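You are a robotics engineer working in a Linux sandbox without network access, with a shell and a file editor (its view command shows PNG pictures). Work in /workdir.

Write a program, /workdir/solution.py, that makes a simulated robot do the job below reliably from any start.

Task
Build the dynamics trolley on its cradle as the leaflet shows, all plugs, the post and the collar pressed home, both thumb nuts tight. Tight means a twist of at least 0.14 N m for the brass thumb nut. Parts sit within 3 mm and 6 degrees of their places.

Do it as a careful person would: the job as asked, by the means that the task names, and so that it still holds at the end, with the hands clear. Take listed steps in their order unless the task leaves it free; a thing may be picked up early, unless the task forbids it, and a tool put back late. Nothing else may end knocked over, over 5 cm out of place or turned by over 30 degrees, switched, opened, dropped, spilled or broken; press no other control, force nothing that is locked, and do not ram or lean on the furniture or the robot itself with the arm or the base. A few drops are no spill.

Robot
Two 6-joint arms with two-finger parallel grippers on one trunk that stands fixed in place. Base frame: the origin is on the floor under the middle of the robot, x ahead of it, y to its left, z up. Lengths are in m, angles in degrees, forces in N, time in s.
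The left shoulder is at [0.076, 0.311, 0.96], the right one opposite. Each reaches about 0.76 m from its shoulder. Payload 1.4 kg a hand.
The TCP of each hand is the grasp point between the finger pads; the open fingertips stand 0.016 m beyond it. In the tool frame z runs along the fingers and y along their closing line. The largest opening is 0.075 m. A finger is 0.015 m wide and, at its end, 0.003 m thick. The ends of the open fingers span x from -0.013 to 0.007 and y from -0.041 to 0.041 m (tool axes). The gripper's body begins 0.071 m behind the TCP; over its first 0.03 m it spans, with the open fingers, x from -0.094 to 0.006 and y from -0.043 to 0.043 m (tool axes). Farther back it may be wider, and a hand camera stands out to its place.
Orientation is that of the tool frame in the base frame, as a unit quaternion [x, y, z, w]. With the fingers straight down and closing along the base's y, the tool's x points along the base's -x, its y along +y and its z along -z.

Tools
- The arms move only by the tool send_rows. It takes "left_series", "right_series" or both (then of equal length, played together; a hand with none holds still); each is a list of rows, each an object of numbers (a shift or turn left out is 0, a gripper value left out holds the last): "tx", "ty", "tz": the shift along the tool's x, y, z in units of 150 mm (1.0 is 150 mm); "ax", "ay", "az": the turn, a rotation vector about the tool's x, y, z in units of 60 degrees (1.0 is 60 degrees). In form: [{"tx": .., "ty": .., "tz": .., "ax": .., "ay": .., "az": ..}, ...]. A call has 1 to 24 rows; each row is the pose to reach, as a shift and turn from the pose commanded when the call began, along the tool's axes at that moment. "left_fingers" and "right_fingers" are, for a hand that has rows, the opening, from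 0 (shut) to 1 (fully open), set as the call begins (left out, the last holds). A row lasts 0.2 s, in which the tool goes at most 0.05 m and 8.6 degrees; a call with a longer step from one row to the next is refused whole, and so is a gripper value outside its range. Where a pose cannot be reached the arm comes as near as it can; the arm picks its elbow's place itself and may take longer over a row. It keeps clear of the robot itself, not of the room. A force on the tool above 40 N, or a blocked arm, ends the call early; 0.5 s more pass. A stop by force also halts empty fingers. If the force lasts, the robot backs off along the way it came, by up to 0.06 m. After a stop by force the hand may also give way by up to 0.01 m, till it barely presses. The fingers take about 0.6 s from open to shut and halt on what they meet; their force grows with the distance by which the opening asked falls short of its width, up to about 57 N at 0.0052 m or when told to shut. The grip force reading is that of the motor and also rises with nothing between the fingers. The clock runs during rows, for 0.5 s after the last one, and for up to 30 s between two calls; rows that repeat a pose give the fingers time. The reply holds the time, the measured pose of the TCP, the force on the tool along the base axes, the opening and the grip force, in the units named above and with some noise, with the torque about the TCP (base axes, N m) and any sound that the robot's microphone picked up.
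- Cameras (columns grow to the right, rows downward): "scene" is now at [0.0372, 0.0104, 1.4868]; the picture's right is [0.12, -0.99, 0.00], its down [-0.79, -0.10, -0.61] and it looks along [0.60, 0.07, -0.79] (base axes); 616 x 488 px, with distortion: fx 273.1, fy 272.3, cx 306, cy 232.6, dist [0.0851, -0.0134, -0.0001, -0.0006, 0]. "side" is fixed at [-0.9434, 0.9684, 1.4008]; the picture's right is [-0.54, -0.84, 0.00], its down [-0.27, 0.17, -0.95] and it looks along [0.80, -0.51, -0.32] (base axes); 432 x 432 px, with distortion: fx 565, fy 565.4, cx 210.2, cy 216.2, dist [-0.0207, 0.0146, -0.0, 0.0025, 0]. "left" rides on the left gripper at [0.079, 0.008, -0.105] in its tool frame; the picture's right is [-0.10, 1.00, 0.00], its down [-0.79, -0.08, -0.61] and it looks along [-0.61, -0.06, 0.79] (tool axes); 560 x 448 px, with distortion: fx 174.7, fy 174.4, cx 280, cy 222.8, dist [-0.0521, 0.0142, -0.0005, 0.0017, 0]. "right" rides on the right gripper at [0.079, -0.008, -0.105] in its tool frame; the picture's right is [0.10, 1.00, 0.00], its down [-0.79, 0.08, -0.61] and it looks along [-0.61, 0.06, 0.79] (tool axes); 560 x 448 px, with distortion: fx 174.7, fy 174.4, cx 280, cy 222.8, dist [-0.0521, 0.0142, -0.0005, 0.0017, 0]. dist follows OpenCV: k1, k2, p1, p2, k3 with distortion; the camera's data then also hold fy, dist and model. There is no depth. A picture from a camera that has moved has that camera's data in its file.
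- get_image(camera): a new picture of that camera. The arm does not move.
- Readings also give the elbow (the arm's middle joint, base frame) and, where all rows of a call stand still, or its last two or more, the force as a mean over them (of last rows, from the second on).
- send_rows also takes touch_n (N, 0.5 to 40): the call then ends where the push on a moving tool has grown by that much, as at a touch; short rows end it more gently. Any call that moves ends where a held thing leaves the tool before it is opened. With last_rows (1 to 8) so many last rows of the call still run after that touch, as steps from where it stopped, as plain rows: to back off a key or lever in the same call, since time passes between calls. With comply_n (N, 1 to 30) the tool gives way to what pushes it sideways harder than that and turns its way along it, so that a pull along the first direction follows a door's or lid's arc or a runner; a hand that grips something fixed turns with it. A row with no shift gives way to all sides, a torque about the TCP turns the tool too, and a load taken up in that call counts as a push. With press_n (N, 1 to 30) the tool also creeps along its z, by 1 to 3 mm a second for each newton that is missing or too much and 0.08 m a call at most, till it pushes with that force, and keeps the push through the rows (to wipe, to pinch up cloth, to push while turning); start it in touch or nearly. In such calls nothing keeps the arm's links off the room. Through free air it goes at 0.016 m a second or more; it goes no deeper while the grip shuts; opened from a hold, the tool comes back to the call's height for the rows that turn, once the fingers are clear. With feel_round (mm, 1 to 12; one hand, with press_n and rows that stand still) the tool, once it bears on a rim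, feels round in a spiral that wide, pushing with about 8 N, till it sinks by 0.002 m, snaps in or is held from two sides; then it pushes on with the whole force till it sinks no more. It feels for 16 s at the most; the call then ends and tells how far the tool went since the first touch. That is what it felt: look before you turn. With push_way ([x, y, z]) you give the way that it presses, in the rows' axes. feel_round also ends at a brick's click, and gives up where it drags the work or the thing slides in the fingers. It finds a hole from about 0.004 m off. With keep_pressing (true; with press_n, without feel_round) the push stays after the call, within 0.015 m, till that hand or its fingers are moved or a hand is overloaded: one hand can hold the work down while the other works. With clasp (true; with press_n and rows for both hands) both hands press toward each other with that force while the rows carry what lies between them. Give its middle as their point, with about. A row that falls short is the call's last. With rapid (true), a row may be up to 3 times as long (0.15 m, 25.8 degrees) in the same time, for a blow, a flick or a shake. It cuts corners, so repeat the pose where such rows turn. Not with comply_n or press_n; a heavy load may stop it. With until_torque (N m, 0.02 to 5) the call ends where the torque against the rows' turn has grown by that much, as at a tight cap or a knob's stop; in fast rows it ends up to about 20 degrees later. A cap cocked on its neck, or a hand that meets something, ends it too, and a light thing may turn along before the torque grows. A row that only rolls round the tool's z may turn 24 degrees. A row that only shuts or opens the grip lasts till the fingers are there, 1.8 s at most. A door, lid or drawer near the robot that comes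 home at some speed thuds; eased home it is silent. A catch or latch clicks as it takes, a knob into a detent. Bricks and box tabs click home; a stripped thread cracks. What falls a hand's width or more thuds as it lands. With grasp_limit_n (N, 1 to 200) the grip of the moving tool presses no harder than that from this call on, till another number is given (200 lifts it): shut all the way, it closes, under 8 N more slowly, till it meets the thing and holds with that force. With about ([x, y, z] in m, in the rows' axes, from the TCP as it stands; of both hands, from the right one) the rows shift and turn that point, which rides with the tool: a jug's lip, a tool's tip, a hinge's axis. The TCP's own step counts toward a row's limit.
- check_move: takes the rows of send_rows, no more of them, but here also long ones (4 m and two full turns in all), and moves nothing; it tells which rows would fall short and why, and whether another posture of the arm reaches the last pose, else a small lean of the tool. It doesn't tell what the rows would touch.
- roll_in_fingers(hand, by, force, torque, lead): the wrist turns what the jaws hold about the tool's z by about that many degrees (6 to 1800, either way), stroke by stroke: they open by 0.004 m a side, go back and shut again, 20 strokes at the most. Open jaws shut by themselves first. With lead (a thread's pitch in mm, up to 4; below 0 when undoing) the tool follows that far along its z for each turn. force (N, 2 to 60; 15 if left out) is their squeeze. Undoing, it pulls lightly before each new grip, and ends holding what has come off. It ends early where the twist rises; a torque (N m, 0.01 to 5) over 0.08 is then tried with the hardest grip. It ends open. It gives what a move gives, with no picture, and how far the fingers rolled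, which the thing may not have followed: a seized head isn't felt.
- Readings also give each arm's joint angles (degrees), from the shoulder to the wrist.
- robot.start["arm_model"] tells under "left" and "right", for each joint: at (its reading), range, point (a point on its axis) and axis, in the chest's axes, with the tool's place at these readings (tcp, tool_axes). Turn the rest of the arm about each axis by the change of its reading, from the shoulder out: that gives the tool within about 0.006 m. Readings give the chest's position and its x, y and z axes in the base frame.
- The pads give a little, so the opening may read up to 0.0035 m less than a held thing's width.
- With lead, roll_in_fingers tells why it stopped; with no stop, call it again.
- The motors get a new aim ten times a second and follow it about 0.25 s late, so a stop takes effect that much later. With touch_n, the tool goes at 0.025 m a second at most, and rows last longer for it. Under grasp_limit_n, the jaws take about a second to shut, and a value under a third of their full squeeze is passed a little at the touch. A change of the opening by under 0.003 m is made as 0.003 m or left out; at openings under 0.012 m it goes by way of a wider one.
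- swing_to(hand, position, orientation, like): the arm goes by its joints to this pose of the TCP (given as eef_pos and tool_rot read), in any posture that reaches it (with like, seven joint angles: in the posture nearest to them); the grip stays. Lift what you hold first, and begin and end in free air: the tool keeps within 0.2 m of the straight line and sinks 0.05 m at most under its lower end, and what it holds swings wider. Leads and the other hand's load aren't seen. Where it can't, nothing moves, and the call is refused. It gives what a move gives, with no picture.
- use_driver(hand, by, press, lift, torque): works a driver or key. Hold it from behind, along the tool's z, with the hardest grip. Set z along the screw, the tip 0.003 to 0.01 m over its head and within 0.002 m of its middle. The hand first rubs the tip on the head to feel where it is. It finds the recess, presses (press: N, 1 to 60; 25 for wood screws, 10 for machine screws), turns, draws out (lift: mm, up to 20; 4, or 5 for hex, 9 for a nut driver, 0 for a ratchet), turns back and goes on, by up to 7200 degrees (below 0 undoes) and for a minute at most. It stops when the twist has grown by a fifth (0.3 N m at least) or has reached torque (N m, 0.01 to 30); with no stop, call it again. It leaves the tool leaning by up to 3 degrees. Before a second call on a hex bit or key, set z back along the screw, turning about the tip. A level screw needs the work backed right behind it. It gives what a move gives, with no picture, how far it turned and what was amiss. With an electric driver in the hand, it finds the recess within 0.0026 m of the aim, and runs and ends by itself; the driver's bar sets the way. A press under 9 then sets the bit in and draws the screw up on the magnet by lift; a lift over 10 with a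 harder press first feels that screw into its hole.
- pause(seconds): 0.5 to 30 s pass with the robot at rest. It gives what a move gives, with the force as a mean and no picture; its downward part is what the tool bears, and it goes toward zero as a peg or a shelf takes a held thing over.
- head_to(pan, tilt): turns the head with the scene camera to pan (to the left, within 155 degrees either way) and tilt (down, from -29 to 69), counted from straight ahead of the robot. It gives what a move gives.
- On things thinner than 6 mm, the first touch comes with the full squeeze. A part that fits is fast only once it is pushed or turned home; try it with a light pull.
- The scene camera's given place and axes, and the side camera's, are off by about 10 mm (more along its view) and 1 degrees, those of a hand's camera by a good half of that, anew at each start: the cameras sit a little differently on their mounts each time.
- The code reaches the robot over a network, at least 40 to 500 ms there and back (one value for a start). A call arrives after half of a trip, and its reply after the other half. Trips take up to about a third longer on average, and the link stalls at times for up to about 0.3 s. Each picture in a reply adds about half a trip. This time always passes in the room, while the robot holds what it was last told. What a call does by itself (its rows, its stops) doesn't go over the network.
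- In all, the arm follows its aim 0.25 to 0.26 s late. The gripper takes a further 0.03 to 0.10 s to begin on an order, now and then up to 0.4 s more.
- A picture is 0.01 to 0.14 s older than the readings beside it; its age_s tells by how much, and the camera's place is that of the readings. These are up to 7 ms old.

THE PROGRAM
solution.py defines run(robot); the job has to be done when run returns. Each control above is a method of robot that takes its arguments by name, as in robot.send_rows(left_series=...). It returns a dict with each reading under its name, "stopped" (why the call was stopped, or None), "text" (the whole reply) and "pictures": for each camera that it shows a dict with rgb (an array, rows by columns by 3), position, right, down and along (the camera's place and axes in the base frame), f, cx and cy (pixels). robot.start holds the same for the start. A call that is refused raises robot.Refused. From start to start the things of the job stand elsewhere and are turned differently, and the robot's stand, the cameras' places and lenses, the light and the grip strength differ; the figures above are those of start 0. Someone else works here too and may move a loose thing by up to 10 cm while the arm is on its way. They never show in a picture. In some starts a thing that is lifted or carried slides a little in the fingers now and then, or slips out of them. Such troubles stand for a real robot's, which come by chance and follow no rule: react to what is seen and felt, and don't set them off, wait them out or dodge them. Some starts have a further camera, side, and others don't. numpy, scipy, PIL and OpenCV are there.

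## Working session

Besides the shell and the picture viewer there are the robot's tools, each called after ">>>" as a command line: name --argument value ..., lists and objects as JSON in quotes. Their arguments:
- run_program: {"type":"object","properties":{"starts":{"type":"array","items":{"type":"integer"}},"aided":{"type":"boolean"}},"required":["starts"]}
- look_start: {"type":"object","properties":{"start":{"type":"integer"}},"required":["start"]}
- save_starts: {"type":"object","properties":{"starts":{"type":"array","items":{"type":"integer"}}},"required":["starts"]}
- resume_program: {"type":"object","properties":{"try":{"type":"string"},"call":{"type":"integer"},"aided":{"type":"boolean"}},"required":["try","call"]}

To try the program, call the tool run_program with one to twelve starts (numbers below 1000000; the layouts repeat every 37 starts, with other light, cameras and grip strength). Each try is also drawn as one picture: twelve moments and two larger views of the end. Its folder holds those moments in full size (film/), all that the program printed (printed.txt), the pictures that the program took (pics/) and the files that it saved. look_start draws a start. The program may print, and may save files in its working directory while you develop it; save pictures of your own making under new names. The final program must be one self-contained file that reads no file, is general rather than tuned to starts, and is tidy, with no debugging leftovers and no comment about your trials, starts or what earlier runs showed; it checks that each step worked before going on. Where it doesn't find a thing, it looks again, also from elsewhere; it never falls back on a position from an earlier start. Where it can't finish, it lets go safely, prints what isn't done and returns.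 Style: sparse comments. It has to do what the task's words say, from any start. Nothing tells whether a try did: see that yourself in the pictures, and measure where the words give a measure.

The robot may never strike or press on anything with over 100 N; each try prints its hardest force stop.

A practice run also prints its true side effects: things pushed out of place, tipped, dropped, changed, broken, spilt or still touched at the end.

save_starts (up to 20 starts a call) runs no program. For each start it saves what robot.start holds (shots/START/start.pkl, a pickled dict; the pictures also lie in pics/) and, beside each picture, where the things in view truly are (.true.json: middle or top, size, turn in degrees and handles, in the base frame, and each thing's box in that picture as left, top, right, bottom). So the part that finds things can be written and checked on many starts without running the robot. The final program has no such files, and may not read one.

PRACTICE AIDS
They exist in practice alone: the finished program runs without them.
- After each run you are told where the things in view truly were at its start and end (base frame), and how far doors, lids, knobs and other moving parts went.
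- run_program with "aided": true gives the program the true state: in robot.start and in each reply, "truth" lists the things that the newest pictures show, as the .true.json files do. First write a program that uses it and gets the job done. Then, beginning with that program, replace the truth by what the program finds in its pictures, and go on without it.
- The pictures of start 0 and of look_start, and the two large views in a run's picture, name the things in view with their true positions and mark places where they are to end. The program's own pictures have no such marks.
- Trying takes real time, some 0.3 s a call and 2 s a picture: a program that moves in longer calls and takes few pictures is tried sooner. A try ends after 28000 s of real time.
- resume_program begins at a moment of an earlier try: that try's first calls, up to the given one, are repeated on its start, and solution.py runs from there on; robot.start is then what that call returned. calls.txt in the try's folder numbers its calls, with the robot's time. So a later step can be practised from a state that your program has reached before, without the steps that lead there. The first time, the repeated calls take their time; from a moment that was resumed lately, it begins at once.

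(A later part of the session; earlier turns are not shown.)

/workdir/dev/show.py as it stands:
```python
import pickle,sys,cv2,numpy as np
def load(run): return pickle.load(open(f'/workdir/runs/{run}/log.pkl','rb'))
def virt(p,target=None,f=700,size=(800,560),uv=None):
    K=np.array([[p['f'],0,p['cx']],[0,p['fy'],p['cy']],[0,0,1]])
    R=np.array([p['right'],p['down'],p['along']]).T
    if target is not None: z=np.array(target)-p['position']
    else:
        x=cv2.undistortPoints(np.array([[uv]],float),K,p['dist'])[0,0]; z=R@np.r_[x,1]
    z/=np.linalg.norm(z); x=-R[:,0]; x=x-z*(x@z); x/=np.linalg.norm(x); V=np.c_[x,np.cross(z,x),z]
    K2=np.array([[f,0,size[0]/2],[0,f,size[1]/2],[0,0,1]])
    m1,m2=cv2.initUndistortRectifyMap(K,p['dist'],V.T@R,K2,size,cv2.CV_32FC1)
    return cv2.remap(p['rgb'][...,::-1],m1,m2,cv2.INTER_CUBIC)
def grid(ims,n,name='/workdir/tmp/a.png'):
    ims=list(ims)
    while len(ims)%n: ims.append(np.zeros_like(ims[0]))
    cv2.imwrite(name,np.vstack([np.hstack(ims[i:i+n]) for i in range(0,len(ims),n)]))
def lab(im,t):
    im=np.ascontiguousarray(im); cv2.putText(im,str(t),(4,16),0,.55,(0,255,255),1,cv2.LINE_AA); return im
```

```bash
cd /workdir; cat > dev/truth.py <<'E'
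import json,numpy as np
def things(s):
    th=[]
    for c in ['scene','left','right','side']:
        try: t=json.load(open(f'/workdir/shots/{s}/pics/000_{c}.true.json'))['things']
        except: continue
        for x in t:
            if not any(y['name']==x['name'] and np.allclose(y['centre'],x['centre'],atol=.002) for y in th): th.append(x)
    return th
E
cat > tmp/rel.py <<'E'
import sys; sys.path.insert(0,'dev')
from truth import *
from scipy.spatial.transform import Rotation as Rot
D={}
for s in range(37):
    th=things(s)
    for ref,names in (('trolley deck',('wheel set','ballast block','axle keeper')),('timing card',('brass mass','red mass','brass thumb nut','mass post','grip collar','card clip','red buffer'))):
        r=[x for x in th if x['name']==ref][0];R=Rot.from_euler('z',r['yaw'],degrees=True)
        for n in names:
            P=sorted([tuple(R.inv().apply(np.array(x['centre'])-r['centre'])[:2]*1000)+(x['centre'][2]*1000-740,x['yaw']-r['yaw'],x['tilt']) for x in th if x['name']==n])
            for i,p in enumerate(P):
                if n=='axle keeper':
                    if p[4]>45: print(s,'lying',np.round(p).astype(int).tolist(),end=' | ');continue
                    i=int(p[1]>-175)
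                D.setdefault((n,i),[]).append(p)
print()
for k,v in D.items(): print(k,np.mean(v,0).round(1),np.std(v,0).round(1))
E
python3 tmp/rel.py; python3 -c "
import sys; sys.path.insert(0,'dev')
from show import *
def top(s,ref,z,cx,cy):
    from truth import things
    d=pickle.load(open(f'shots/{s}/start.pkl','rb'));p=d['pictures']['scene']
    r=[x for x in things(s) if x['name']==ref][0];a=np.radians(r['yaw'])
    u,v=np.meshgrid(np.arange(-200,200,.8),np.arange(100,-330,-.8))
    X=np.stack([r['centre'][0]+(u*np.cos(a)-v*np.sin(a))/1e3,r['centre'][1]+(u*np.sin(a)+v*np.cos(a))/1e3,u*0+z],-1)
    K=np.array([[p['f'],0,p['cx']],[0,p['fy'],p['cy']],[0,0,1]]);R=np.array([p['right'],p['down'],p['along']])
    m=cv2.projectPoints((X.reshape(-1,3)-p['position'])@R.T,np.zeros(3),np.zeros(3),K,p['dist'])[0].reshape(*u.shape,2).astype('f4')
    return cv2.remap(p['rgb'][...,::-1],m[...,0],m[...,1],cv2.INTER_CUBIC)
grid([top(6,'trolley deck',.762,0,0),top(9,'trolley deck',.762,0,0),top(6,'timing card',.762,0,0)],3)
"
```

```text
0 lying [14, -258, 9, 193, 90] | 0 lying [161, -184, 9, 99, 90] | 1 lying [103, -261, 9, 158, 90] | 3 lying [-152, -158, 9, -80, 90] | 3 lying [43, -266, 9, 2, 90] | 5 lying [-134, -246, 9, -63, 90] | 6 lying [-143, -195, 9, -59, 90] | 6 lying [144, -49, 9, -77, 90] | 7 lying [135, -249, 9, 213, 90] | 7 lying [142, -153, 9, -79, 90] | 9 lying [139, -188, 9, 266, 90] | 12 lying [142, -213, 9, 116, 90] | 15 lying [143, -218, 9, 80, 90] | 18 lying [148, -194, 9, -81, 90] | 19 lying [54, -260, 9, 196, 90] | 20 lying [-108, -256, 9, -4, 90] | 21 lying [80, -267, 9, -18, 90] | 22 lying [139, -136, 9, 92, 90] | 23 lying [143, -122, 9, -76, 90] | 24 lying [70, -260, 9, 206, 90] | 24 lying [147, -232, 9, 100, 90] | 28 lying [-139, -98, 9, 87, 90] | 29 lying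 [154, -171, 9, 85, 90] | 30 lying [155, -190, 9, 120, 90] | 33 lying [144, -68, 9, 121, 90] | 34 lying [40, -264, 9, 3, 90] | 
('wheel set', 0) [ -75.8 -175.    45.     0.     2. ] [1.  0.6 0.  0.  0. ]
('wheel set', 1) [   2.2 -175.    45.     0.     2. ] [1.1 0.3 0.  0.  0. ]
('ballast block', 0) [-60.1 -65.1  32.    0.    0. ] [0.5 0.5 0.  0.  0. ]
('brass mass', 0) [ -80.1 -134.9   36.    17.     0. ] [  0.7   0.5   0.  164.5   0. ]
('brass mass', 1) [  -0. -135.   36.   17.    0.] [  0.8   0.4   0.  164.5   0. ]
('red mass', 0) [  80.  -134.9   37.    17.     0. ] [  0.8   0.7   0.  164.5   0. ]
('brass thumb nut', 0) [ -85. -210.   29.   17.    0.] [  1.2   0.5   0.  164.5   0. ]
('brass thumb nut', 1) [ -20.  -209.9   29.    17.     0. ] [  1.2   0.5   0.  164.5   0. ]
('mass post', 0) [  85.  -209.9   38.    17.     0. ] [  1.2   0.6   0.  164.5   0. ]
('grip collar', 0) [  35. -210.   29.   17.    0.] [  1.3   0.4   0.  164.5   0. ]
('card clip', 0) [-84.9 -64.9  33.    0.    0. ] [0.5 0.5 0.  0.  0. ]
('red buffer', 0) [ 74.5 -64.9  26.    0.    0. ] [0.5 0.6 0.  0.  0. ]
('axle keeper', 1) [  83.  -145.1   24.     0.     0. ] [1.  0.7 0.  0.  0. ]
('axle keeper', 0) [  83.2 -204.9   24.     0.     0. ] [1.2 0.6 0.  0.  0. ]
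```

View /workdir/tmp/a.png

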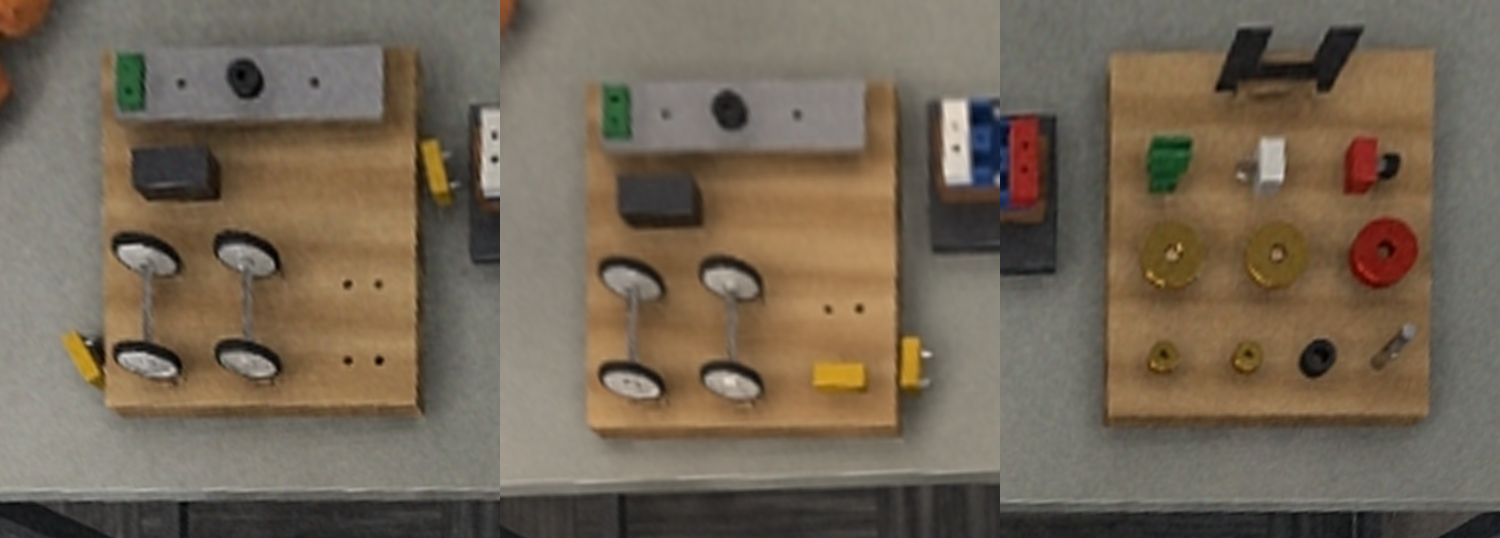

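```bash
cd /workdir; python3 -c "
import sys; sys.path.insert(0,'dev')
from show import *
L=load('007_start7')
a=[lab(virt(L[i]['pic'],uv=uv,f=f,size=(600,500)),i) for i,uv,f in ((4,(262,215),750),(6,(290,235),750),(8,(300,215),750),(14,(275,235),750))]
for i in (0,3):
    a.append(cv2.resize(cv2.rotate(L[i]['pic']['rgb'][...,::-1],cv2.ROTATE_180)[10:260,120:420],None,fx=2,fy=2,interpolation=cv2.INTER_CUBIC))
grid(a,3)
"
```

```text
(no output)
```

View /workdir/tmp/a.png

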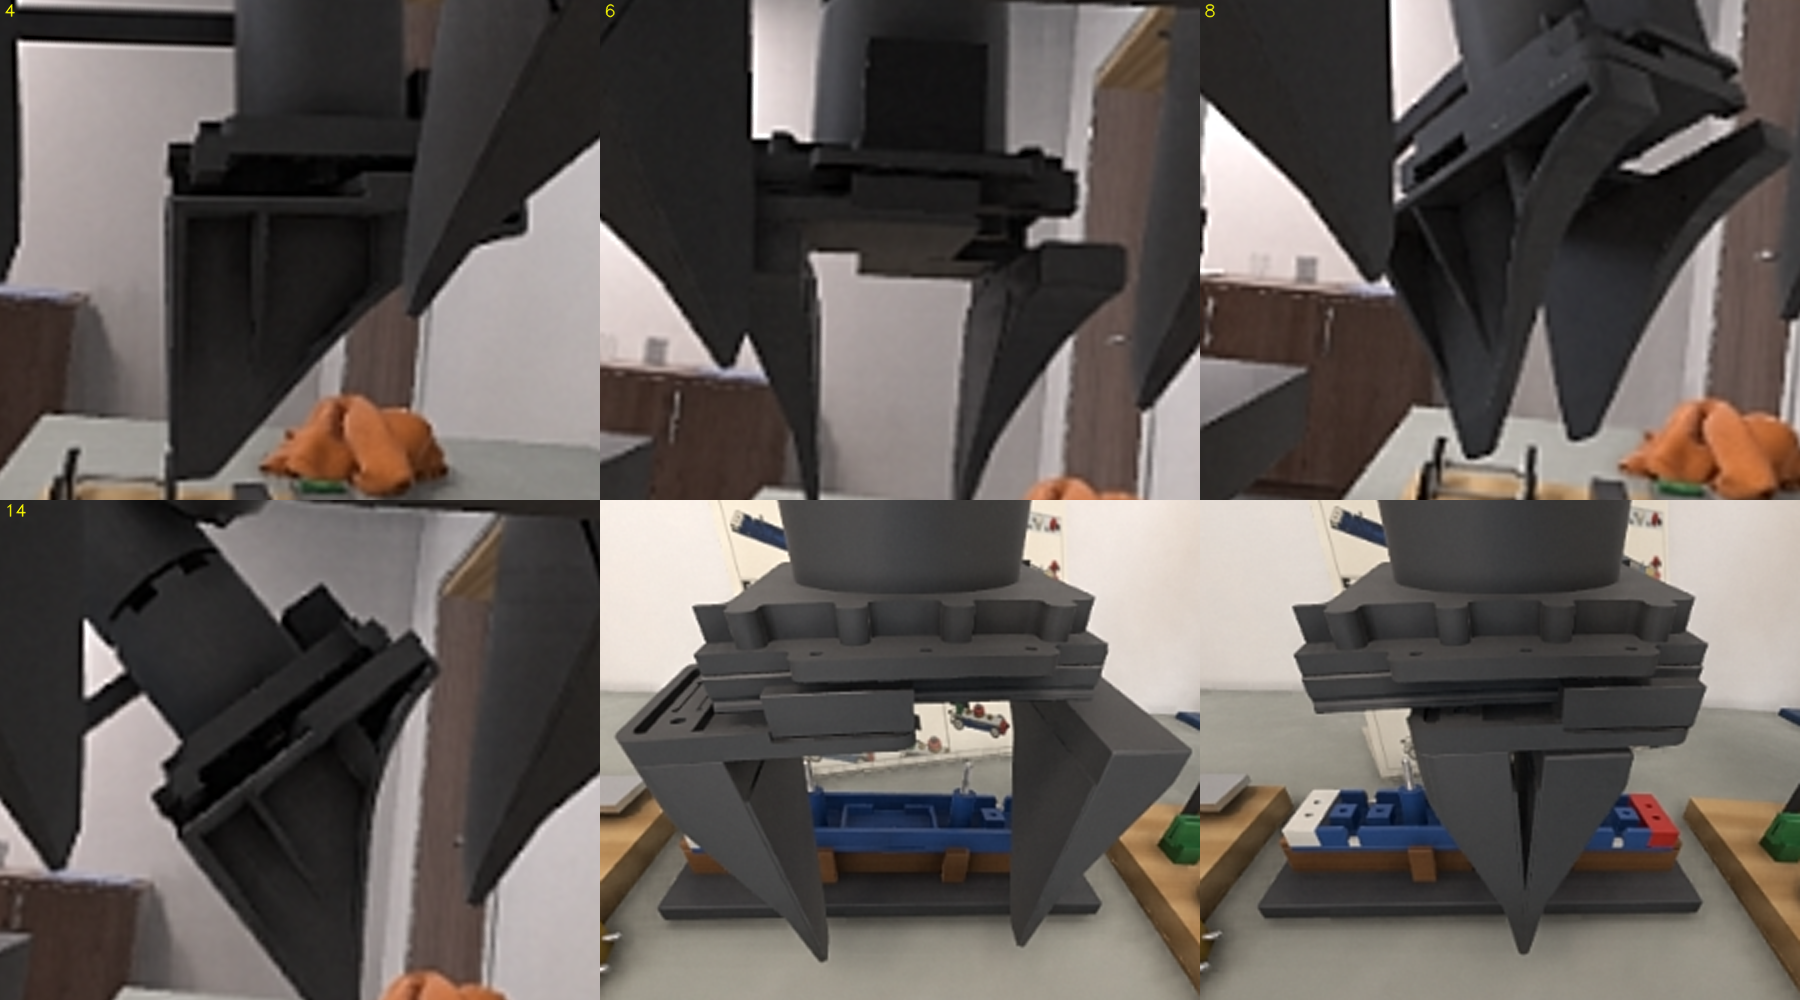

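```bash
mkdir -p /workdir/src; cd /workdir
cat > src/a_geom.py <<'E'
"""Builds the dynamics trolley. Lengths are in mm, poses are 4 x 4 matrices."""
import itertools

import cv2
import numpy as np
from scipy.spatial import ConvexHull
from scipy.spatial.transform import Rotation

EX, EY, EZ = np.eye(3)
HANDS = ('left', 'right')


def at(x=0.0, y=0.0, z=0.0):
    T = np.eye(4)
    T[:3, 3] = x, y, z
    return T


def step(d):
    """The pose for a shift d[:3] and a rotation vector d[3:]."""
    T = at(*d[:3])
    T[:3, :3] = cv2.Rodrigues(np.array(d[3:], float))[0]
    return T


def rotvec(R):
    w = np.array([R[2, 1] - R[1, 2], R[0, 2] - R[2, 0], R[1, 0] - R[0, 1]]) / 2
    s, c = np.linalg.norm(w), (R[0, 0] + R[1, 1] + R[2, 2] - 1) / 2
    if s > 1e-6:
        return w * np.arctan2(s, c) / s
    return w if c > 0 else Rotation.from_matrix(R[:3, :3]).as_rotvec()


def unstep(T):
    return np.r_[T[:3, 3], rotvec(T)]


def turn(axis, degrees):
    return step(np.r_[0, 0, 0, np.asarray(axis) * np.radians(degrees)])


def inv(T):
    out = np.eye(4)
    out[:3, :3] = T[:3, :3].T
    out[:3, 3] = -T[:3, :3].T @ T[:3, 3]
    return out


def apply(T, points):
    return np.asarray(points) @ T[:3, :3].T + T[:3, 3]


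def blend(A, B, share):
    return A @ step(unstep(inv(A) @ B) * share)


def angle(A, B):
    return np.degrees(np.linalg.norm(rotvec(A[:3, :3].T @ B[:3, :3])))


def norm(v):
    return np.linalg.norm(v, axis=-1)


def unit(v):
    return v / np.maximum(norm(v)[..., None], 1e-12)


def skew(v):
    return np.array([[0, -v[2], v[1]], [v[2], 0, -v[0]], [-v[1], v[0], 0]])


def twist_map(T):
    """Maps a small step in the frame T to a twist about the world's origin."""
    R = T[:3, :3]
    return np.block([[R, skew(T[:3, 3]) @ R], [np.zeros((3, 3)), R]])


class Solid:
    """A convex piece of one colour. Colour None hides what lies behind it."""

    def __init__(self, corners, colour, drawn=True, hard=True):
        self.corners = np.array(corners, float)
        self.colour = colour
        self.drawn = drawn and colour is not None
        self.hard = hard
        self.hull = ConvexHull(self.corners)
        eq = self.hull.equations
        self.planes = eq[np.unique(eq.round(5) + 0.0, axis=0, return_index=True)[1]]

    def edges(self):
        """Corner pairs with the normals of the two faces that meet there."""
        hull = self.hull
        for a, (simplex, others) in enumerate(zip(hull.simplices, hull.neighbors)):
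            for k, b in enumerate(others):
                n, m = hull.equations[a, :3], hull.equations[b, :3]
                if a < b and n @ m < 0.9999:
                    yield simplex[k - 1], simplex[k - 2], n, m


def box(x, y, z, colour, **kw):
    """Each extent is a pair of bounds or a half width."""
    spans = [(-s, s) if np.isscalar(s) else s for s in (x, y, z)]
    return Solid(list(itertools.product(*spans)), colour, **kw)


def rod(axis, centre, span, radius, colour, tip=None, **kw):
    """A cylinder or cone along axis 0, 1 or 2; centre gives the two other coordinates."""
    a = np.linspace(0, 2 * np.pi, 32 if radius > 8 else 20, endpoint=False)
    ring = np.c_[np.cos(a), np.sin(a)]
    ends = zip(span, (radius, radius if tip is None else tip))
    return Solid(np.vstack([np.insert(ring * r + centre, axis, h, 1) for h, r in ends]), colour, **kw)


def hole(x, y, z, radius, colour):
    return rod(2, (x, y), (z - 0.1, z + 0.05), radius, colour, hard=False)


class Shape:
    def __init__(self, *solids):
        self.solids = solids
        self.corners = np.vstack([s.corners for s in solids])
        self.low = np.array([s.corners.min(0) for s in solids])
        self.high = np.array([s.corners.max(0) for s in solids])
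        self.centres = (self.low + self.high) / 2
        self.radii = norm(self.high - self.low) / 2
        self.centre = (self.low.min(0) + self.high.max(0)) / 2
        self.radius = norm(self.corners - self.centre).max()
        self.colours = np.array([s.colour or (-1, -1, -1) for s in solids], float)
        rows, first = [], 0
        for k, s in enumerate(solids):
            for i, j, n, m in s.edges() if s.drawn else ():
                length = norm(s.corners[j] - s.corners[i])
                count = int(length / 0.9) + 1
                t = (np.arange(count) + 0.5) / count
                rows.append(np.c_[t, np.tile(np.r_[first + i, first + j, k, length / count, n, m], (count, 1))])
            first += len(s.corners)
        rows = np.vstack(rows) if rows else np.zeros((0, 11))
        self.share, self.ends, self.owner = rows[:, :1], rows[:, 1:3].astype(int), rows[:, 3].astype(int)
        self.length, self.faces = rows[:, 4], rows[:, 5:].reshape(-1, 2, 3)
        a, b = self.corners[self.ends.T]
        self.points, self.tangents = a + (b - a) * self.share, unit(b - a)
        self._skin = None

    def skin(self):
        """Points on the surface, for clearance checks."""
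        if self._skin is None:
            points = []
            for s in self.solids:
                for tri in s.corners[s.hull.simplices] if s.hard else ():
                    n = int(norm(tri - np.roll(tri, 1, 0)).max() / 2.5) + 1
                    w = np.array([(i, j, n - i - j) for i in range(n + 1) for j in range(n + 1 - i)]) / n
                    points.append(w @ tri)
            points = np.vstack([s.corners for s in self.solids if s.hard] + points)
            self._skin = points[np.unique(np.round(points / 2.5) + 0.0, axis=0, return_index=True)[1]]
        return self._skin

    def distance(self, points, limit):
        """A lower bound of the least distance from the points to the shape, at most limit."""
        points = points[norm(points - self.centre) < self.radius + limit]
        if not len(points):
            return limit
        best = limit
        near = (self.low - limit < points.max(0)).all(1) & (self.high + limit > points.min(0)).all(1)
        for k in np.flatnonzero(near):
            s = self.solids[k]
            if s.hard:
                gap = np.maximum(self.low[k] - points, points - self.high[k])
                gap = norm(np.maximum(gap, 0)) + np.minimum(gap.max(1), 0)
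                close = gap < best
                if close.any():
                    inner = (points[close] @ s.planes[:, :3].T + s.planes[:, 3]).max(1)
                    best = min(best, np.maximum(inner, gap[close]).min())
        return best


def cast(origin, rays, bodies):
    """For each ray the first hit among (shape, pose) pairs: body, solid and colour."""
    depth = np.full(len(rays), np.inf)
    body, solid = np.full((2, len(rays)), -1)
    colour = np.full((len(rays), 3), -1.0)
    for b, (shape, T) in enumerate(bodies):
        o = (origin - T[:3, 3]) @ T[:3, :3]
        c = shape.centre - o
        chosen = np.arange(len(rays))
        if c @ c > shape.radius ** 2:
            chosen = np.flatnonzero(rays @ (T[:3, :3] @ c) > np.sqrt(c @ c - shape.radius ** 2))
            if not len(chosen):
                continue
        d = rays[chosen] @ T[:3, :3]
        c = shape.centres - o
        reach = (c * c).sum(1) - shape.radii ** 2
        near = c @ d.T > np.where(reach > 0, np.sqrt(np.abs(reach)), -np.inf)[:, None]
        for k in np.flatnonzero(near.any(1)):
            planes = shape.solids[k].planes
            rate = planes[:, :3] @ d[near[k]].T
            t = -(planes[:, :3] @ o + planes[:, 3])[:, None] / np.where(rate == 0, 1e-12, rate)
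            enter = np.where(rate < 0, t, -np.inf).max(0)
            i = chosen[near[k]]
            hit = (enter > 0) & (enter < np.where(rate < 0, np.inf, t).min(0)) & (enter < depth[i])
            i = i[hit]
            depth[i], body[i], solid[i], colour[i] = enter[hit], b, k, shape.colours[k]
    return body, solid, colour
E
cat > src/c_view.py <<'E'
def tone(rgb):
    """Log brightness and two log colour ratios; their differences ignore exposure and tint."""
    log = np.log(rgb + np.float32(14))
    return log @ np.array([[0.2, 0.9, -0.45], [0.25, -0.9, -0.45], [0.1, 0, 0.9]], np.float32)


def lookup(image, uv):
    flat = np.asarray(uv, np.float32).reshape(-1, 2)
    padded = np.zeros((len(flat) // 512 * 512 + 512, 2), np.float32)
    padded[:len(flat)] = flat
    out = cv2.remap(image, padded.reshape(-1, 512, 2), None, cv2.INTER_LINEAR, borderMode=cv2.BORDER_REPLICATE)
    return out.reshape(len(padded), -1)[:len(flat)].reshape(uv.shape[:-1] + (-1,))


class Picture:
    def __init__(self, data):
        self.rgb = np.asarray(data['rgb'], np.float32)
        self.f = np.array([data['f'], data.get('fy', data['f'])])
        self.middle = np.array([data['cx'], data['cy']])
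        self.dist = np.array(data.get('dist', np.zeros(5)), float)
        self.size = np.array(self.rgb.shape[1::-1])
        self.stated = at(*np.array(data['position']) * 1000)
        self.stated[:3, :3] = Rotation.from_matrix(np.c_[data['right'], data['down'], data['along']]).as_matrix()
        self._tones = {}

    def tones(self, blur):
        if blur not in self._tones:
            self._tones[blur] = tone(cv2.GaussianBlur(self.rgb, (0, 0), blur))
        return self._tones[blur]

    def project(self, points):
        """Pixels of points in the camera's frame."""
        z = np.maximum(points[..., 2], 1e-3)
        x, y = np.clip(points[..., 0] / z, -3, 3), np.clip(points[..., 1] / z, -3, 3)
        k1, k2, p1, p2, k3 = self.dist
        r2 = x * x + y * y
        s = np.minimum(r2, 5.0 if self.f[0] < 200 else 2.6)
        gain = 1 + s * (k1 + s * (k2 + s * k3))
        u = x * gain + 2 * p1 * x * y + p2 * (r2 + 2 * x * x)
        v = y * gain + 2 * p2 * x * y + p1 * (r2 + 2 * y * y)
        return np.stack([u, v], -1) * self.f + self.middle

    def rays(self, uv):
        K = np.array([[self.f[0], 0, self.middle[0]], [0, self.f[1], self.middle[1]], [0, 0, 1]])
        xy = cv2.undistortPoints(np.asarray(uv, float).reshape(-1, 1, 2), K, self.dist)[:, 0]
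        return unit(np.c_[xy, np.ones(len(xy))])

    def slopes(self, camera, points):
        """Pixels of world points, and their change with a shift of the points."""
        local = apply(inv(camera), points)
        uv = self.project(local)
        return uv, np.stack([self.project(local + 0.01 * e) - uv for e in camera[:3, :3]], -1) * 100

    def inside(self, uv, margin=3):
        return ((uv > margin) & (uv < self.size - 1 - margin)).all(-1)


class Outline:
    """The visible colour edges of some of the bodies, as a camera should show them."""

    def __init__(self, picture, camera, bodies, wanted, spacing=2.0, width=1.6):
        eye, back = camera[:3, 3], inv(camera)
        parts = []
        for b in wanted:
            shape, T = bodies[b]
            sight = shape.points - apply(inv(T), eye)
            facing = np.einsum('nkj,nj->nk', shape.faces, sight) < 0
            k = np.flatnonzero(facing[:, 0] != facing[:, 1])
            local = apply(back @ T, shape.points[k])
            seen = (local[:, 2] > 15) & picture.inside(picture.project(local))
            k, local = k[seen], local[seen]
            ahead = picture.project(local + 0.01 * shape.tangents[k] @ (back @ T)[:3, :3].T)
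            run = np.cumsum(norm(ahead - picture.project(local)) * 100 * shape.length[k]) / spacing
            k = k[np.diff(np.floor(run), prepend=0) > 0]
            out = unit(np.cross(shape.tangents[k], sight[k]))
            out *= np.sign((out * shape.faces[k].sum(1)).sum(1))[:, None]
            R = T[:3, :3].T
            parts.append((np.full(len(k), b), k, shape.owner[k], apply(T, shape.points[k]), shape.tangents[k] @ R, out @ R))
        body, index, owner, points, tangents, out = map(np.concatenate, zip(*parts))
        uv, slope = picture.slopes(camera, points)
        along = unit(np.einsum('nij,nj->ni', slope, tangents))
        normal = np.c_[-along[:, 1], along[:, 0]]
        rate = np.einsum('ni,nij,nj->n', normal, slope, out)
        normal *= np.sign(rate)[:, None]
        offsets = np.array([-width, -0.4, 0.4, width])[:, None, None] / np.maximum(np.abs(rate), 0.05)[:, None]
        hit, solid, colour = cast(eye, unit(points + offsets * out - eye).reshape(-1, 3), bodies)
        hit, solid, colour = hit.reshape(4, -1), solid.reshape(4, -1), colour.reshape(4, -1, 3)
        inner, outer = 0.4 * colour[0] + 0.6 * colour[1], 0.6 * colour[2] + 0.4 * colour[3]
        keep = (hit[1] == body) & (solid[1] == owner) & (colour[:, :, 0] >= 0).all(0)
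        keep &= norm(tone(np.abs(colour[2])) - tone(np.abs(colour[1]))) > 0.12
        self.picture = picture
        self.body, self.index, self.points = body[keep], index[keep], points[keep]
        self.uv, self.slope, self.normal = uv[keep], slope[keep], normal[keep]
        self.inner, self.outer, self.behind = inner[keep], outer[keep], hit[2][keep]
        self.contrast = tone(self.outer) - tone(self.inner)

    def match(self, uv=None, blur=0.7, reach=1.5, pick=slice(None)):
        """Per edge point, from 1 where the picture has the expected contrast down to -1."""
        uv = self.uv[pick] if uv is None else uv
        tones, shift, wanted = self.picture.tones(blur), self.normal[pick] * reach, self.contrast[pick]
        found = lookup(tones, uv + shift) - lookup(tones, uv - shift)
        wanted = wanted.astype(np.float32)
        agree = np.einsum('...i,...i->...', found, wanted)
        return 2 * agree / (np.einsum('...i,...i->...', found, found) + (wanted ** 2).sum(-1) + 0.004)

    def measure(self, uv, reach):
        """How far each edge lies from uv along its normal, in pixels, and a weight for that."""
        s = np.arange(-reach - 1.0, reach + 1.01, 0.5)
        side = np.c_[self.normal[:, 1], -self.normal[:, 0]][:, None] * 0.7
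        line = uv[:, None] + s[:, None] * self.normal[:, None]
        rgb = sum(lookup(self.picture.rgb, line + k * side) for k in (-1, 0, 1)) / 3
        change = self.outer - self.inner
        grey = unit(self.outer + self.inner)
        way = change - 0.6 * grey * (change * grey).sum(1, keepdims=True)
        profile = np.einsum('nsc,nc->ns', rgb, way / (way * change).sum(1, keepdims=True))
        rise = profile[:, 2:] - profile[:, :-2]
        mid = rise[:, 1:-1]
        peak = (mid >= rise[:, :-2]) & (mid >= rise[:, 2:])
        k = np.argmax(peak * np.minimum(mid, 0.6) * np.exp(-0.5 * (s[2:-2] / reach) ** 2), 1)
        n = np.arange(len(k))
        a, b, c = rise[n, k], rise[n, k + 1], rise[n, k + 2]
        offset = s[k + 2] + 0.25 * np.clip((a - c) / np.minimum(a - 2 * b + c, -1e-6), -1, 1)
        weight = peak[n, k] * np.clip(b / 0.2, 0, 1) * np.clip(b * norm(change) / 14, 0, 1)
        return offset, weight * np.clip(self.match(uv + offset[:, None] * self.normal) * 2, 0, 1)
E
cat > dev/models.py <<'E'
TABLE, WOOD, PLATE, BROWN = (150,150,138),(175,132,86),(70,69,70),(112,70,38)
BLUE, DEEP, WHITE, RED = (40,72,132),(22,45,92),(215,210,202),(165,38,35)
YELLOW, GREEN, BRASS, BLACK = (195,145,25),(40,110,55),(160,122,42),(40,39,41)
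STEEL, ALU, IRON, FINGER = (165,162,160),(150,148,152),(66,65,70),(68,67,67)
SM=(-1,1)
P=dict(
 c_Lo=125,c_Li=106,c_W=27.5,c_H=45,c_eh=115.5,c_es=8.6,c_b1=72.5,c_b2=96.5,c_hb=43.6,c_st=50,c_hs=78,c_hp=58.6,c_hf=33.4,c_pl=146,c_pw=56,c_ph=6.1,c_lug=43,c_lh=33.2,c_lw=33.6,c_cf=31,c_sb=37.7,c_sw=3.2,c_hr=2.5,c_wt=4,c_ax=84.5,c_sr=3,c_pr=8,c_bl=7.2,c_bw=8.6,c_lx=7,c_kw=27,c_kl=125,c_el=131,c_ew=14,
 b_x=125,b_y=145,b_h=22,b_hs=12,b_hr=2.8,b_kx=83,b_k1=-95,b_k2=-35,
 w_r=23,w_o=44,w_i=36,w_d=19,w_a=2.5,w_hr=5,w_hy=31,
 l_x=30,l_y=15,l_z=20,
 d_x=105,d_y=27,d_t=5,d_br=12,d_bh=14,d_hr=4,d_sx=50,d_sr=3.3,d_gx=-92,d_gl=9,d_gw=20,d_gh=9,d_gs=8.6,d_gr=2.5,
 k_x=20,k_y=9,k_z=14,k_p=12,k_r=2,k_l=10,
 m_r=24,m_h=7,r_h=11,m_i=6.5,n_r=11,n_h=14,n_i=3,o_r=12,o_h=14,o_i=6,p_r=6,p_h=46,
 u_x=8,u_y=16,u_z=17.5,u_k0=18,u_k1=29,u_kr=7,u_kz=9,u_sr=3,e_c=-14,e_r=7,e_z=9,
 g_x=8,g_y=14,g_z=10,g_fx=15,g_fy=6.5,g_h=32,g_fz=8,
 t_x=45,t_h=55,t_n=20,t_d=25,t_rx=30,t_ry=6,t_rh=12)
def make(p,only=None):
    g=type('G',(),p); M={}
    def plug(pts): return [s for x,y in pts for s in (rod(2,(x,y),(-g.k_l+3,0),g.k_r,STEEL),rod(2,(x,y),(-g.k_l+3,-g.k_l),g.k_r,STEEL,tip=.7))]
    def chassis():
        S=[box(g.c_pl,g.c_pw,(0,g.c_ph),PLATE),box(g.c_kl,g.c_kw,(g.c_ph,g.c_cf),BROWN),box(g.c_Lo,g.c_W,(g.c_cf,g.c_hf-.1),BLUE),box(g.c_Li,g.c_W-g.c_wt,(g.c_cf,g.c_hf),DEEP,drawn=False)]
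        for s in SM:
            S+=[box((s*g.c_Li,s*g.c_Lo),g.c_W,(g.c_hf,g.c_H),WHITE if s<0 else RED),rod(2,(s*g.c_st,0),(g.c_hf,g.c_hp),g.c_pr,BLUE),rod(2,(s*g.c_st,0),(g.c_hp,g.c_hs),g.c_sr,STEEL),box((s*g.c_kl,s*g.c_el),g.c_ew,(g.c_ph,g.c_lh),BROWN)]
            S+=[box(g.c_ax-g.c_sw,(s*(g.c_W-g.c_wt),s*g.c_W),(g.c_hf-.1,g.c_H),BLUE)]
            for b in (g.c_b1,g.c_b2): S+=[box((s*b-g.c_bl,s*b+g.c_bl),g.c_bw,(g.c_hf,g.c_hb),BLUE),hole(s*b,0,g.c_hb,g.c_hr,(12,22,50))]
            for t in SM:
                wall=(t*(g.c_W-g.c_wt),t*g.c_W)
                S+=[hole(s*g.c_eh,t*g.c_es,g.c_H,g.c_hr,(85,82,76) if s<0 else (75,12,12)),box((s*(g.c_ax+g.c_sw),s*g.c_Li),wall,(g.c_hf-.1,g.c_H),BLUE),box((s*g.c_ax-g.c_sw,s*g.c_ax+g.c_sw),wall,(g.c_hf,g.c_sb),(185,182,176)),box((s*g.c_lug-g.c_lx,s*g.c_lug+g.c_lx),(t*g.c_W,t*g.c_lw),(g.c_ph,g.c_lh),BROWN)]
        return S
    def ring(c,r,z,w):
        a=np.linspace(0,2*np.pi,11); return [Solid([(c+(r+dr)*np.cos(t),(r+dr)*np.sin(t),z+dz) for t in a[i:i+2] for dr in (-w,w) for dz in (-w,w)],(125,122,120),drawn=False) for i in range(10)]
    F=dict(chassis=chassis,
      lboard=lambda:[box(g.b_x,g.b_y,(0,g.b_h),WOOD)]+[hole(g.b_kx+s*g.b_hs,y,g.b_h,g.b_hr,(55,38,20)) for s in SM for y in (g.b_k1,g.b_k2)],
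      rboard=lambda:[box(g.b_x,g.b_y,(0,g.b_h),WOOD),box(g.t_rx,(110-g.t_ry,108.5),(g.b_h,g.b_h+g.t_rh),(160,120,78)),box(g.t_rx,(111.5,110+g.t_ry),(g.b_h,g.b_h+g.t_rh),(160,120,78))],
      wheels=lambda:[rod(1,(0,0),(-g.w_i,g.w_i),g.w_a,(135,130,128))]+[x for s in SM for x in (rod(1,(0,0),(s*g.w_i,s*g.w_o),g.w_r,BLACK),rod(1,(0,0),(s*(g.w_i-.1),s*(g.w_o+.1)),g.w_d,(190,183,172)),rod(1,(0,0),(s*g.w_hy,s*g.w_i),g.w_hr,(180,173,162),drawn=False))],
      ballast=lambda:[box(g.l_x,g.l_y,(0,g.l_z),IRON)],
      deck=lambda:[box(g.d_x,g.d_y,(0,g.d_t),ALU),rod(2,(0,0),(g.d_t,g.d_bh),g.d_br,BLACK),hole(0,0,g.d_bh,g.d_hr,(12,12,12)),box((g.d_gx-g.d_gl,g.d_gx+g.d_gl),g.d_gw,(g.d_t,g.d_gh),GREEN)]+[x for s in SM for x in (hole(s*g.d_sx,0,g.d_t,g.d_sr,(60,55,52)),hole(g.d_gx,s*g.d_gs,g.d_gh,g.d_gr,(18,50,25)))],
      keeper=lambda:[box(g.k_x,g.k_y,(0,g.k_z),YELLOW)]+plug([(-g.k_p,0),(g.k_p,0)]),
      brass=lambda:[rod(2,(0,0),(0,g.m_h),g.m_r,BRASS)],
      redmass=lambda:[rod(2,(0,0),(0,g.r_h),g.m_r,RED),hole(0,0,g.r_h,g.m_i,(80,25,20))],
      nut=lambda:[rod(2,(0,0),(0,g.n_h),g.n_r,BRASS),hole(0,0,g.n_h,g.n_i,(45,30,10))],
      collar=lambda:[rod(2,(0,0),(0,g.o_h),g.o_r,(52,51,54)),hole(0,0,g.o_h,g.o_i,(20,18,17))],
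      post=lambda:[rod(2,(0,0),(0,g.p_h),g.p_r,(135,125,118))],
      buffer=lambda:[box(g.u_x,g.u_y,(0,g.u_z),RED),rod(0,(0,g.u_kz),(g.u_x,g.u_k0),g.u_sr,STEEL),rod(0,(0,g.u_kz),(g.u_k0,g.u_k1),g.u_kr,BLACK)]+plug([(0,-g.c_es),(0,g.c_es)]),
      eye=lambda:[box(g.u_x,g.u_y,(0,g.u_z),WHITE)]+ring(g.e_c,g.e_r,g.e_z,1.1)+plug([(0,-g.c_es),(0,g.c_es)]),
      clip=lambda:[box(g.g_x,g.g_y,(0,g.g_z),GREEN),box(g.g_fx,g.g_fy,(g.g_fz,g.g_h),GREEN)]+plug([(0,-g.c_es),(0,g.c_es)]),
      card=lambda:[box(g.t_x,1,(0,g.t_d),BLACK)]+[box((s*g.t_n,s*g.t_x),1,(g.t_d,g.t_h),BLACK) for s in SM])
    return {k:(Shape(*f()) if only is None else np.vstack([s.corners for s in f()])) for k,f in F.items() if only is None or k in only}
USES=dict(c=['chassis'],b=['lboard','rboard'],w=['wheels'],l=['ballast'],d=['deck'],k=['keeper'],m=['brass','redmass'],r=['redmass'],n=['nut'],o=['collar'],p=['post'],u=['buffer','eye'],e=['eye'],g=['clip'],t=['card','rboard'])
E
cat > dev/ba.py <<'E'
import sys,pickle,os,time; sys.path.insert(0,'/workdir/dev')
for f in ('src/a_geom.py','src/c_view.py','dev/models.py'): exec(open('/workdir/'+f).read())
from truth import things
from show import load,grid,lab
np.set_printoptions(precision=1,suppress=True,linewidth=170)
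TAB=Shape(box((-200,400),700,(-20,0),TABLE,drawn=False))
def gripper(w):
    S=[box((-96,9),48,(-95,-58),None),rod(2,(-44,0),(-170,-90),33,None)]
    for s in SM: S.append(Solid([(x,s*(w/2+y),z) for x,y,z in ((8,-1.5,18),(-8,-1.5,18),(8,4,18),(-8,4,18),(8,-1.5,-60),(8,30,-60),(-92,-1.5,-60),(-92,30,-60))],None))
    return Shape(*S)
GR=gripper(75)
def overlay(pic,o,scale=3,box=None):
    im=cv2.resize(pic.rgb[...,::-1].astype(np.uint8),None,fx=scale,fy=scale,interpolation=cv2.INTER_CUBIC)
    if len(o.uv):
      for (u,v),m in zip((o.uv+.5)*scale-.5,o.match()): cv2.circle(im,(int(u*16),int(v*16)),14,(0,255,0) if m>.3 else (255,0,255),-1,cv2.LINE_AA,4)
    if box: im=im[box[1]*scale:box[3]*scale,box[0]*scale:box[2]*scale]
    return cv2.rotate(im,cv2.ROTATE_180)
def camjac(o,cam):
    G=twist_map(cam); J=np.concatenate([o.slope,np.cross(o.points[:,None],o.slope)],2)
    return -J@G,J
rng=np.random.default_rng(0)
def coarse(pic,cam,bodies,want,sig):
    C=np.diag(np.array(sig)**2); 
    for blur,reach,N in ((2.5,4,4000),(2.5,4,1500),(1.5,2.5,1500),(1.,2,1000),(.7,1.5,600)):
        o=Outline(pic,cam,bodies,want,5,reach); pick=rng.permutation(len(o.uv))[:250]
        D=rng.multivariate_normal(np.zeros(6),C,N); D[0]=0
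        uv=o.uv[pick]+np.einsum('nij,kj->kni',camjac(o,cam)[0][pick],D)
        sc=o.match(uv,blur,reach,pick).mean(1); top=np.argsort(-sc)[:25]
        cam=cam@step(D[top[0]]); C=np.cov((D[top]-D[top[0]]).T)+.02*C
    return cam,sc[top[0]]
def refine(pic,cam,bodies,want):
    for reach in (3,2,2):
        o=Outline(pic,cam,bodies,want); off,w=o.measure(o.uv,reach); J=np.einsum('ni,nij->nj',o.normal,camjac(o,cam)[0]); d=np.zeros(6)
        for i in range(5):
            W=w/(1+((off-J@d)/(reach/3))**2); d=np.linalg.solve(J.T@(J*W[:,None])+np.diag([.01]*3+[100]*3),J.T@(W*off))
        cam=cam@step(d)
    return cam
def scene(s,cradle):
    th=things(s); g=lambda n:[x for x in th if x['name']==n]
    def T(x,z): return at(x['centre'][0]*1e3,x['centre'][1]*1e3,740+z)@turn(EZ,x['yaw'])
    Lb=T(g('trolley deck')[0],0)@at(0,-110); Rb=T(g('timing card')[0],0)@at(0,-110)
    B=[('chassis',at(*cradle,740)@turn(EZ,-90)),('lboard',Lb),('rboard',Rb),('deck',Lb@at(0,110,32)),('ballast',Lb@at(-60,45,22)),('wheels',Lb@at(-76,-65,45)),('wheels',Lb@at(2,-65,45)),('card',Rb@at(0,110,22)),('clip',Rb@at(-85,45,22)),('eye',Rb@at(-5,45,22)),('buffer',Rb@at(64,45,22)),('brass',Rb@at(-80,-25,32)),('brass',Rb@at(0,-25,32)),('redmass',Rb@at(80,-25,32)),('nut',Rb@at(-85,-100,22)),('nut',Rb@at(-20,-100,22)),('collar',Rb@at(35,-100,22)),('post',Rb@at(85,-100,22))]
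    for k in g('axle keeper'): B.append(('keeper',T(k,9)@turn(EX,90)@at(0,0,-2) if k['tilt']>45 else T(k,22)))
    return B
MOUNT={h:np.array([[-.097*s,-.787,-.609,79.2],[.9953,-.077*s,-.0595*s,8*s],[0,-.612,.791,-105.2],[0,0,0,1]]) for h,s in (('left',1),('right',-1))}
if __name__=='__main__':
    M=make(P); B=scene(7,(445,47)); V=[]
    L=load('006_start7'); prev={}
    for i,x in enumerate(L):
        if x['tag']=='leaf': continue
        pic=Picture(x['pic']); t0=time.time()
        def bodies(cam): return [(M[n],T) for n,T in B]+[(TAB,at(440,0,740)),(GR,cam@inv(MOUNT[x['hand']]))]
        cam=pic.stated; want=range(len(B))
        cam,sc=coarse(pic,cam,bodies(cam),want,[9,9,9,.06,.06,.05]); cam,sc=coarse(pic,cam,bodies(cam),want,[3,3,3,.02,.02,.02]); cam=refine(pic,cam,bodies(cam),want)
        o=Outline(pic,cam,bodies(cam),want); d=unstep(inv(pic.stated)@cam)
        print(i,x['tag'],'%.2f %.2f'%(sc,o.match().mean()),len(o.uv),cam[:3,3]-pic.stated[:3,3],np.degrees(cam[:3,:3]@d[3:]),'%.1fs'%(time.time()-t0))
        V.append([i,x['hand'],x['pic'],cam])
    pickle.dump((P,B,V),open('/workdir/tmp/ba0.pkl','wb'))
E
python3 dev/ba.py
```

```text
0 cr 0.46 0.45 1931 [-13.1  -9.7 -17.7] [-2.8 -5.2  1.5] 0.5s
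1 cr 0.33 0.32 1818 [  9.5 -25.7 -13.1] [1.7 0.1 3.9] 0.5s
2 cr 0.41 0.38 2050 [  1.2  -5.6 -20.4] [-4.5 -4.   0.5] 0.5s
3 cr 0.44 0.39 2162 [  5.4  -7.7 -19.5] [-4.7 -2.6  0.2] 0.5s
4 cr 0.40 0.36 1553 [  2.4  -5.6 -18.1] [-6.4 -5.7 -0.5] 0.5s
5 cr 0.24 0.19 1918 [20.2 -0.8 -7.9] [-8.7  6.5  0.5] 0.6s
6 cr 0.29 0.30 1638 [  8.7 -27.2 -17.4] [ 2.6 -4.8  4.6] 0.5s
7 cr 0.31 0.29 1293 [  7.  -14.6  -5.1] [-3.9 -6.   1.1] 0.5s
8 cr 0.45 0.44 1188 [  7.6 -12.5  -4.7] [-4.7 -4.8  0.5] 0.5s
9 cr 0.21 0.26 1332 [-9.4 -5.8  4. ] [-6.1 -2.1 -0.2] 0.5s
10 cr 0.36 0.40 1338 [ -1.1 -15.6 -18.2] [-3.8 -5.8  1.5] 0.5s
11 cr 0.46 0.45 1098 [  3.  -17.1  -9.3] [-1.3 -3.2  1.1] 0.4s
12 cr 0.49 0.48 1001 [  2.4 -16.3 -20.4] [-4.4 -3.3  0.6] 0.5s
13 lb 0.52 0.50 1649 [ -6.5   0.  -14.3] [ 1.3 -4.7  2.5] 0.5s
14 deck 0.60 0.56 833 [ -5.2   0.5 -10.9] [ 1.3 -4.4  1.4] 0.4s
15 deck 0.42 0.40 1318 [ -5.8  -4.  -12. ] [ 0.9 -4.6  1.7] 0.4s
16 deck 0.61 0.59 568 [-2.5  1.9  4.7] [ 1.1 -3.7  1.7] 0.3s
17 deck 0.36 0.34 1003 [  1.1 -21.8 -16.4] [-0.5 -5.5  2. ] 0.4s
18 wheel 0.57 0.55 1174 [-4.4  5.2 -1.3] [ 1.4 -5.   1.1] 0.4s
19 wheel 0.47 0.47 1612 [-11.8   2.  -13.2] [ 2.2 -5.4  2. ] 0.5s
20 wheel 0.58 0.60 804 [-2.1 -0.4 -6.4] [ 0.  -6.9  1.9] 0.4s
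21 keep 0.43 0.42 1760 [-11.   -4.5 -15.8] [-0.7 -6.3  2.2] 0.5s
22 keep 0.27 0.32 1055 [ -6.  -11.1   0.3] [-1.3 -4.6  1.5] 0.4s
23 keep 0.47 0.48 1274 [-11.1  -7.3 -16.3] [-1.3 -6.3  2.1] 0.5s
24 keep 0.45 0.45 1068 [-4.9 -6.2 -0.2] [-1.1 -5.   1.6] 0.5s
29 rb 0.54 0.53 1499 [ 0.2 -2.7  2. ] [-0.2  0.4  2.5] 0.5s
30 rb 0.53 0.53 1108 [  1.4 -10.5   2.6] [0.4 0.7 3.7] 0.5s
31 rb 0.51 0.52 983 [ 2.4 -3.5  2.4] [0.1 1.  2.6] 0.5s
32 rb 0.51 0.52 1099 [ 0.6 -1.   4.2] [0.5 0.7 2.5] 0.4s
33 rb 0.55 0.54 1456 [ 0.1 -9.7  1.5] [1.  0.3 3.8] 0.4s
34 rb 0.53 0.53 1722 [ 3. -6.  3.] [-0.2  1.2  2.9] 0.5s
35 rb 0.53 0.51 1896 [ 6.9 -6.1  2.5] [-0.7  1.9  2.7] 0.5s
36 rb 0.51 0.48 1567 [ -0.5 -11.2  -0.5] [-2.9  1.3  3.4] 0.5s
37 rb 0.55 0.57 1435 [-1.6 -9.2 -0.8] [-2.3  0.9  3.5] 0.5s
38 rb 0.62 0.61 1152 [-1.8 -6.3 -0.9] [-2.3  0.6  3.2] 0.4s
39 rb 0.59 0.60 741 [ -2.  -11.7  -3.3] [-2.4 -0.   3.4] 0.4s
40 rb 0.46 0.48 1464 [-1.  -2.   1.8] [-1.   0.   2.6] 0.4s
41 rb 0.66 0.63 977 [-10.8  -2.3   0.9] [-0.6  3.3  3.1] 0.4s
42 rb 0.46 0.45 1115 [ 7.4 -3.  -0.7] [ 0.1 -1.5  3.1] 0.5s
43 rb 0.59 0.56 1252 [ 9.7  0.6 -0.4] [-0.  -1.3  3.3] 0.5s
44 cr 0.49 0.47 1207 [ 25.6  -2.8 -12.9] [0.7 1.4 4.1] 0.5s
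45 rb 0.67 0.65 1268 [10.5 -0.7 -0.8] [ 0.5 -1.   3.3] 0.5s
```

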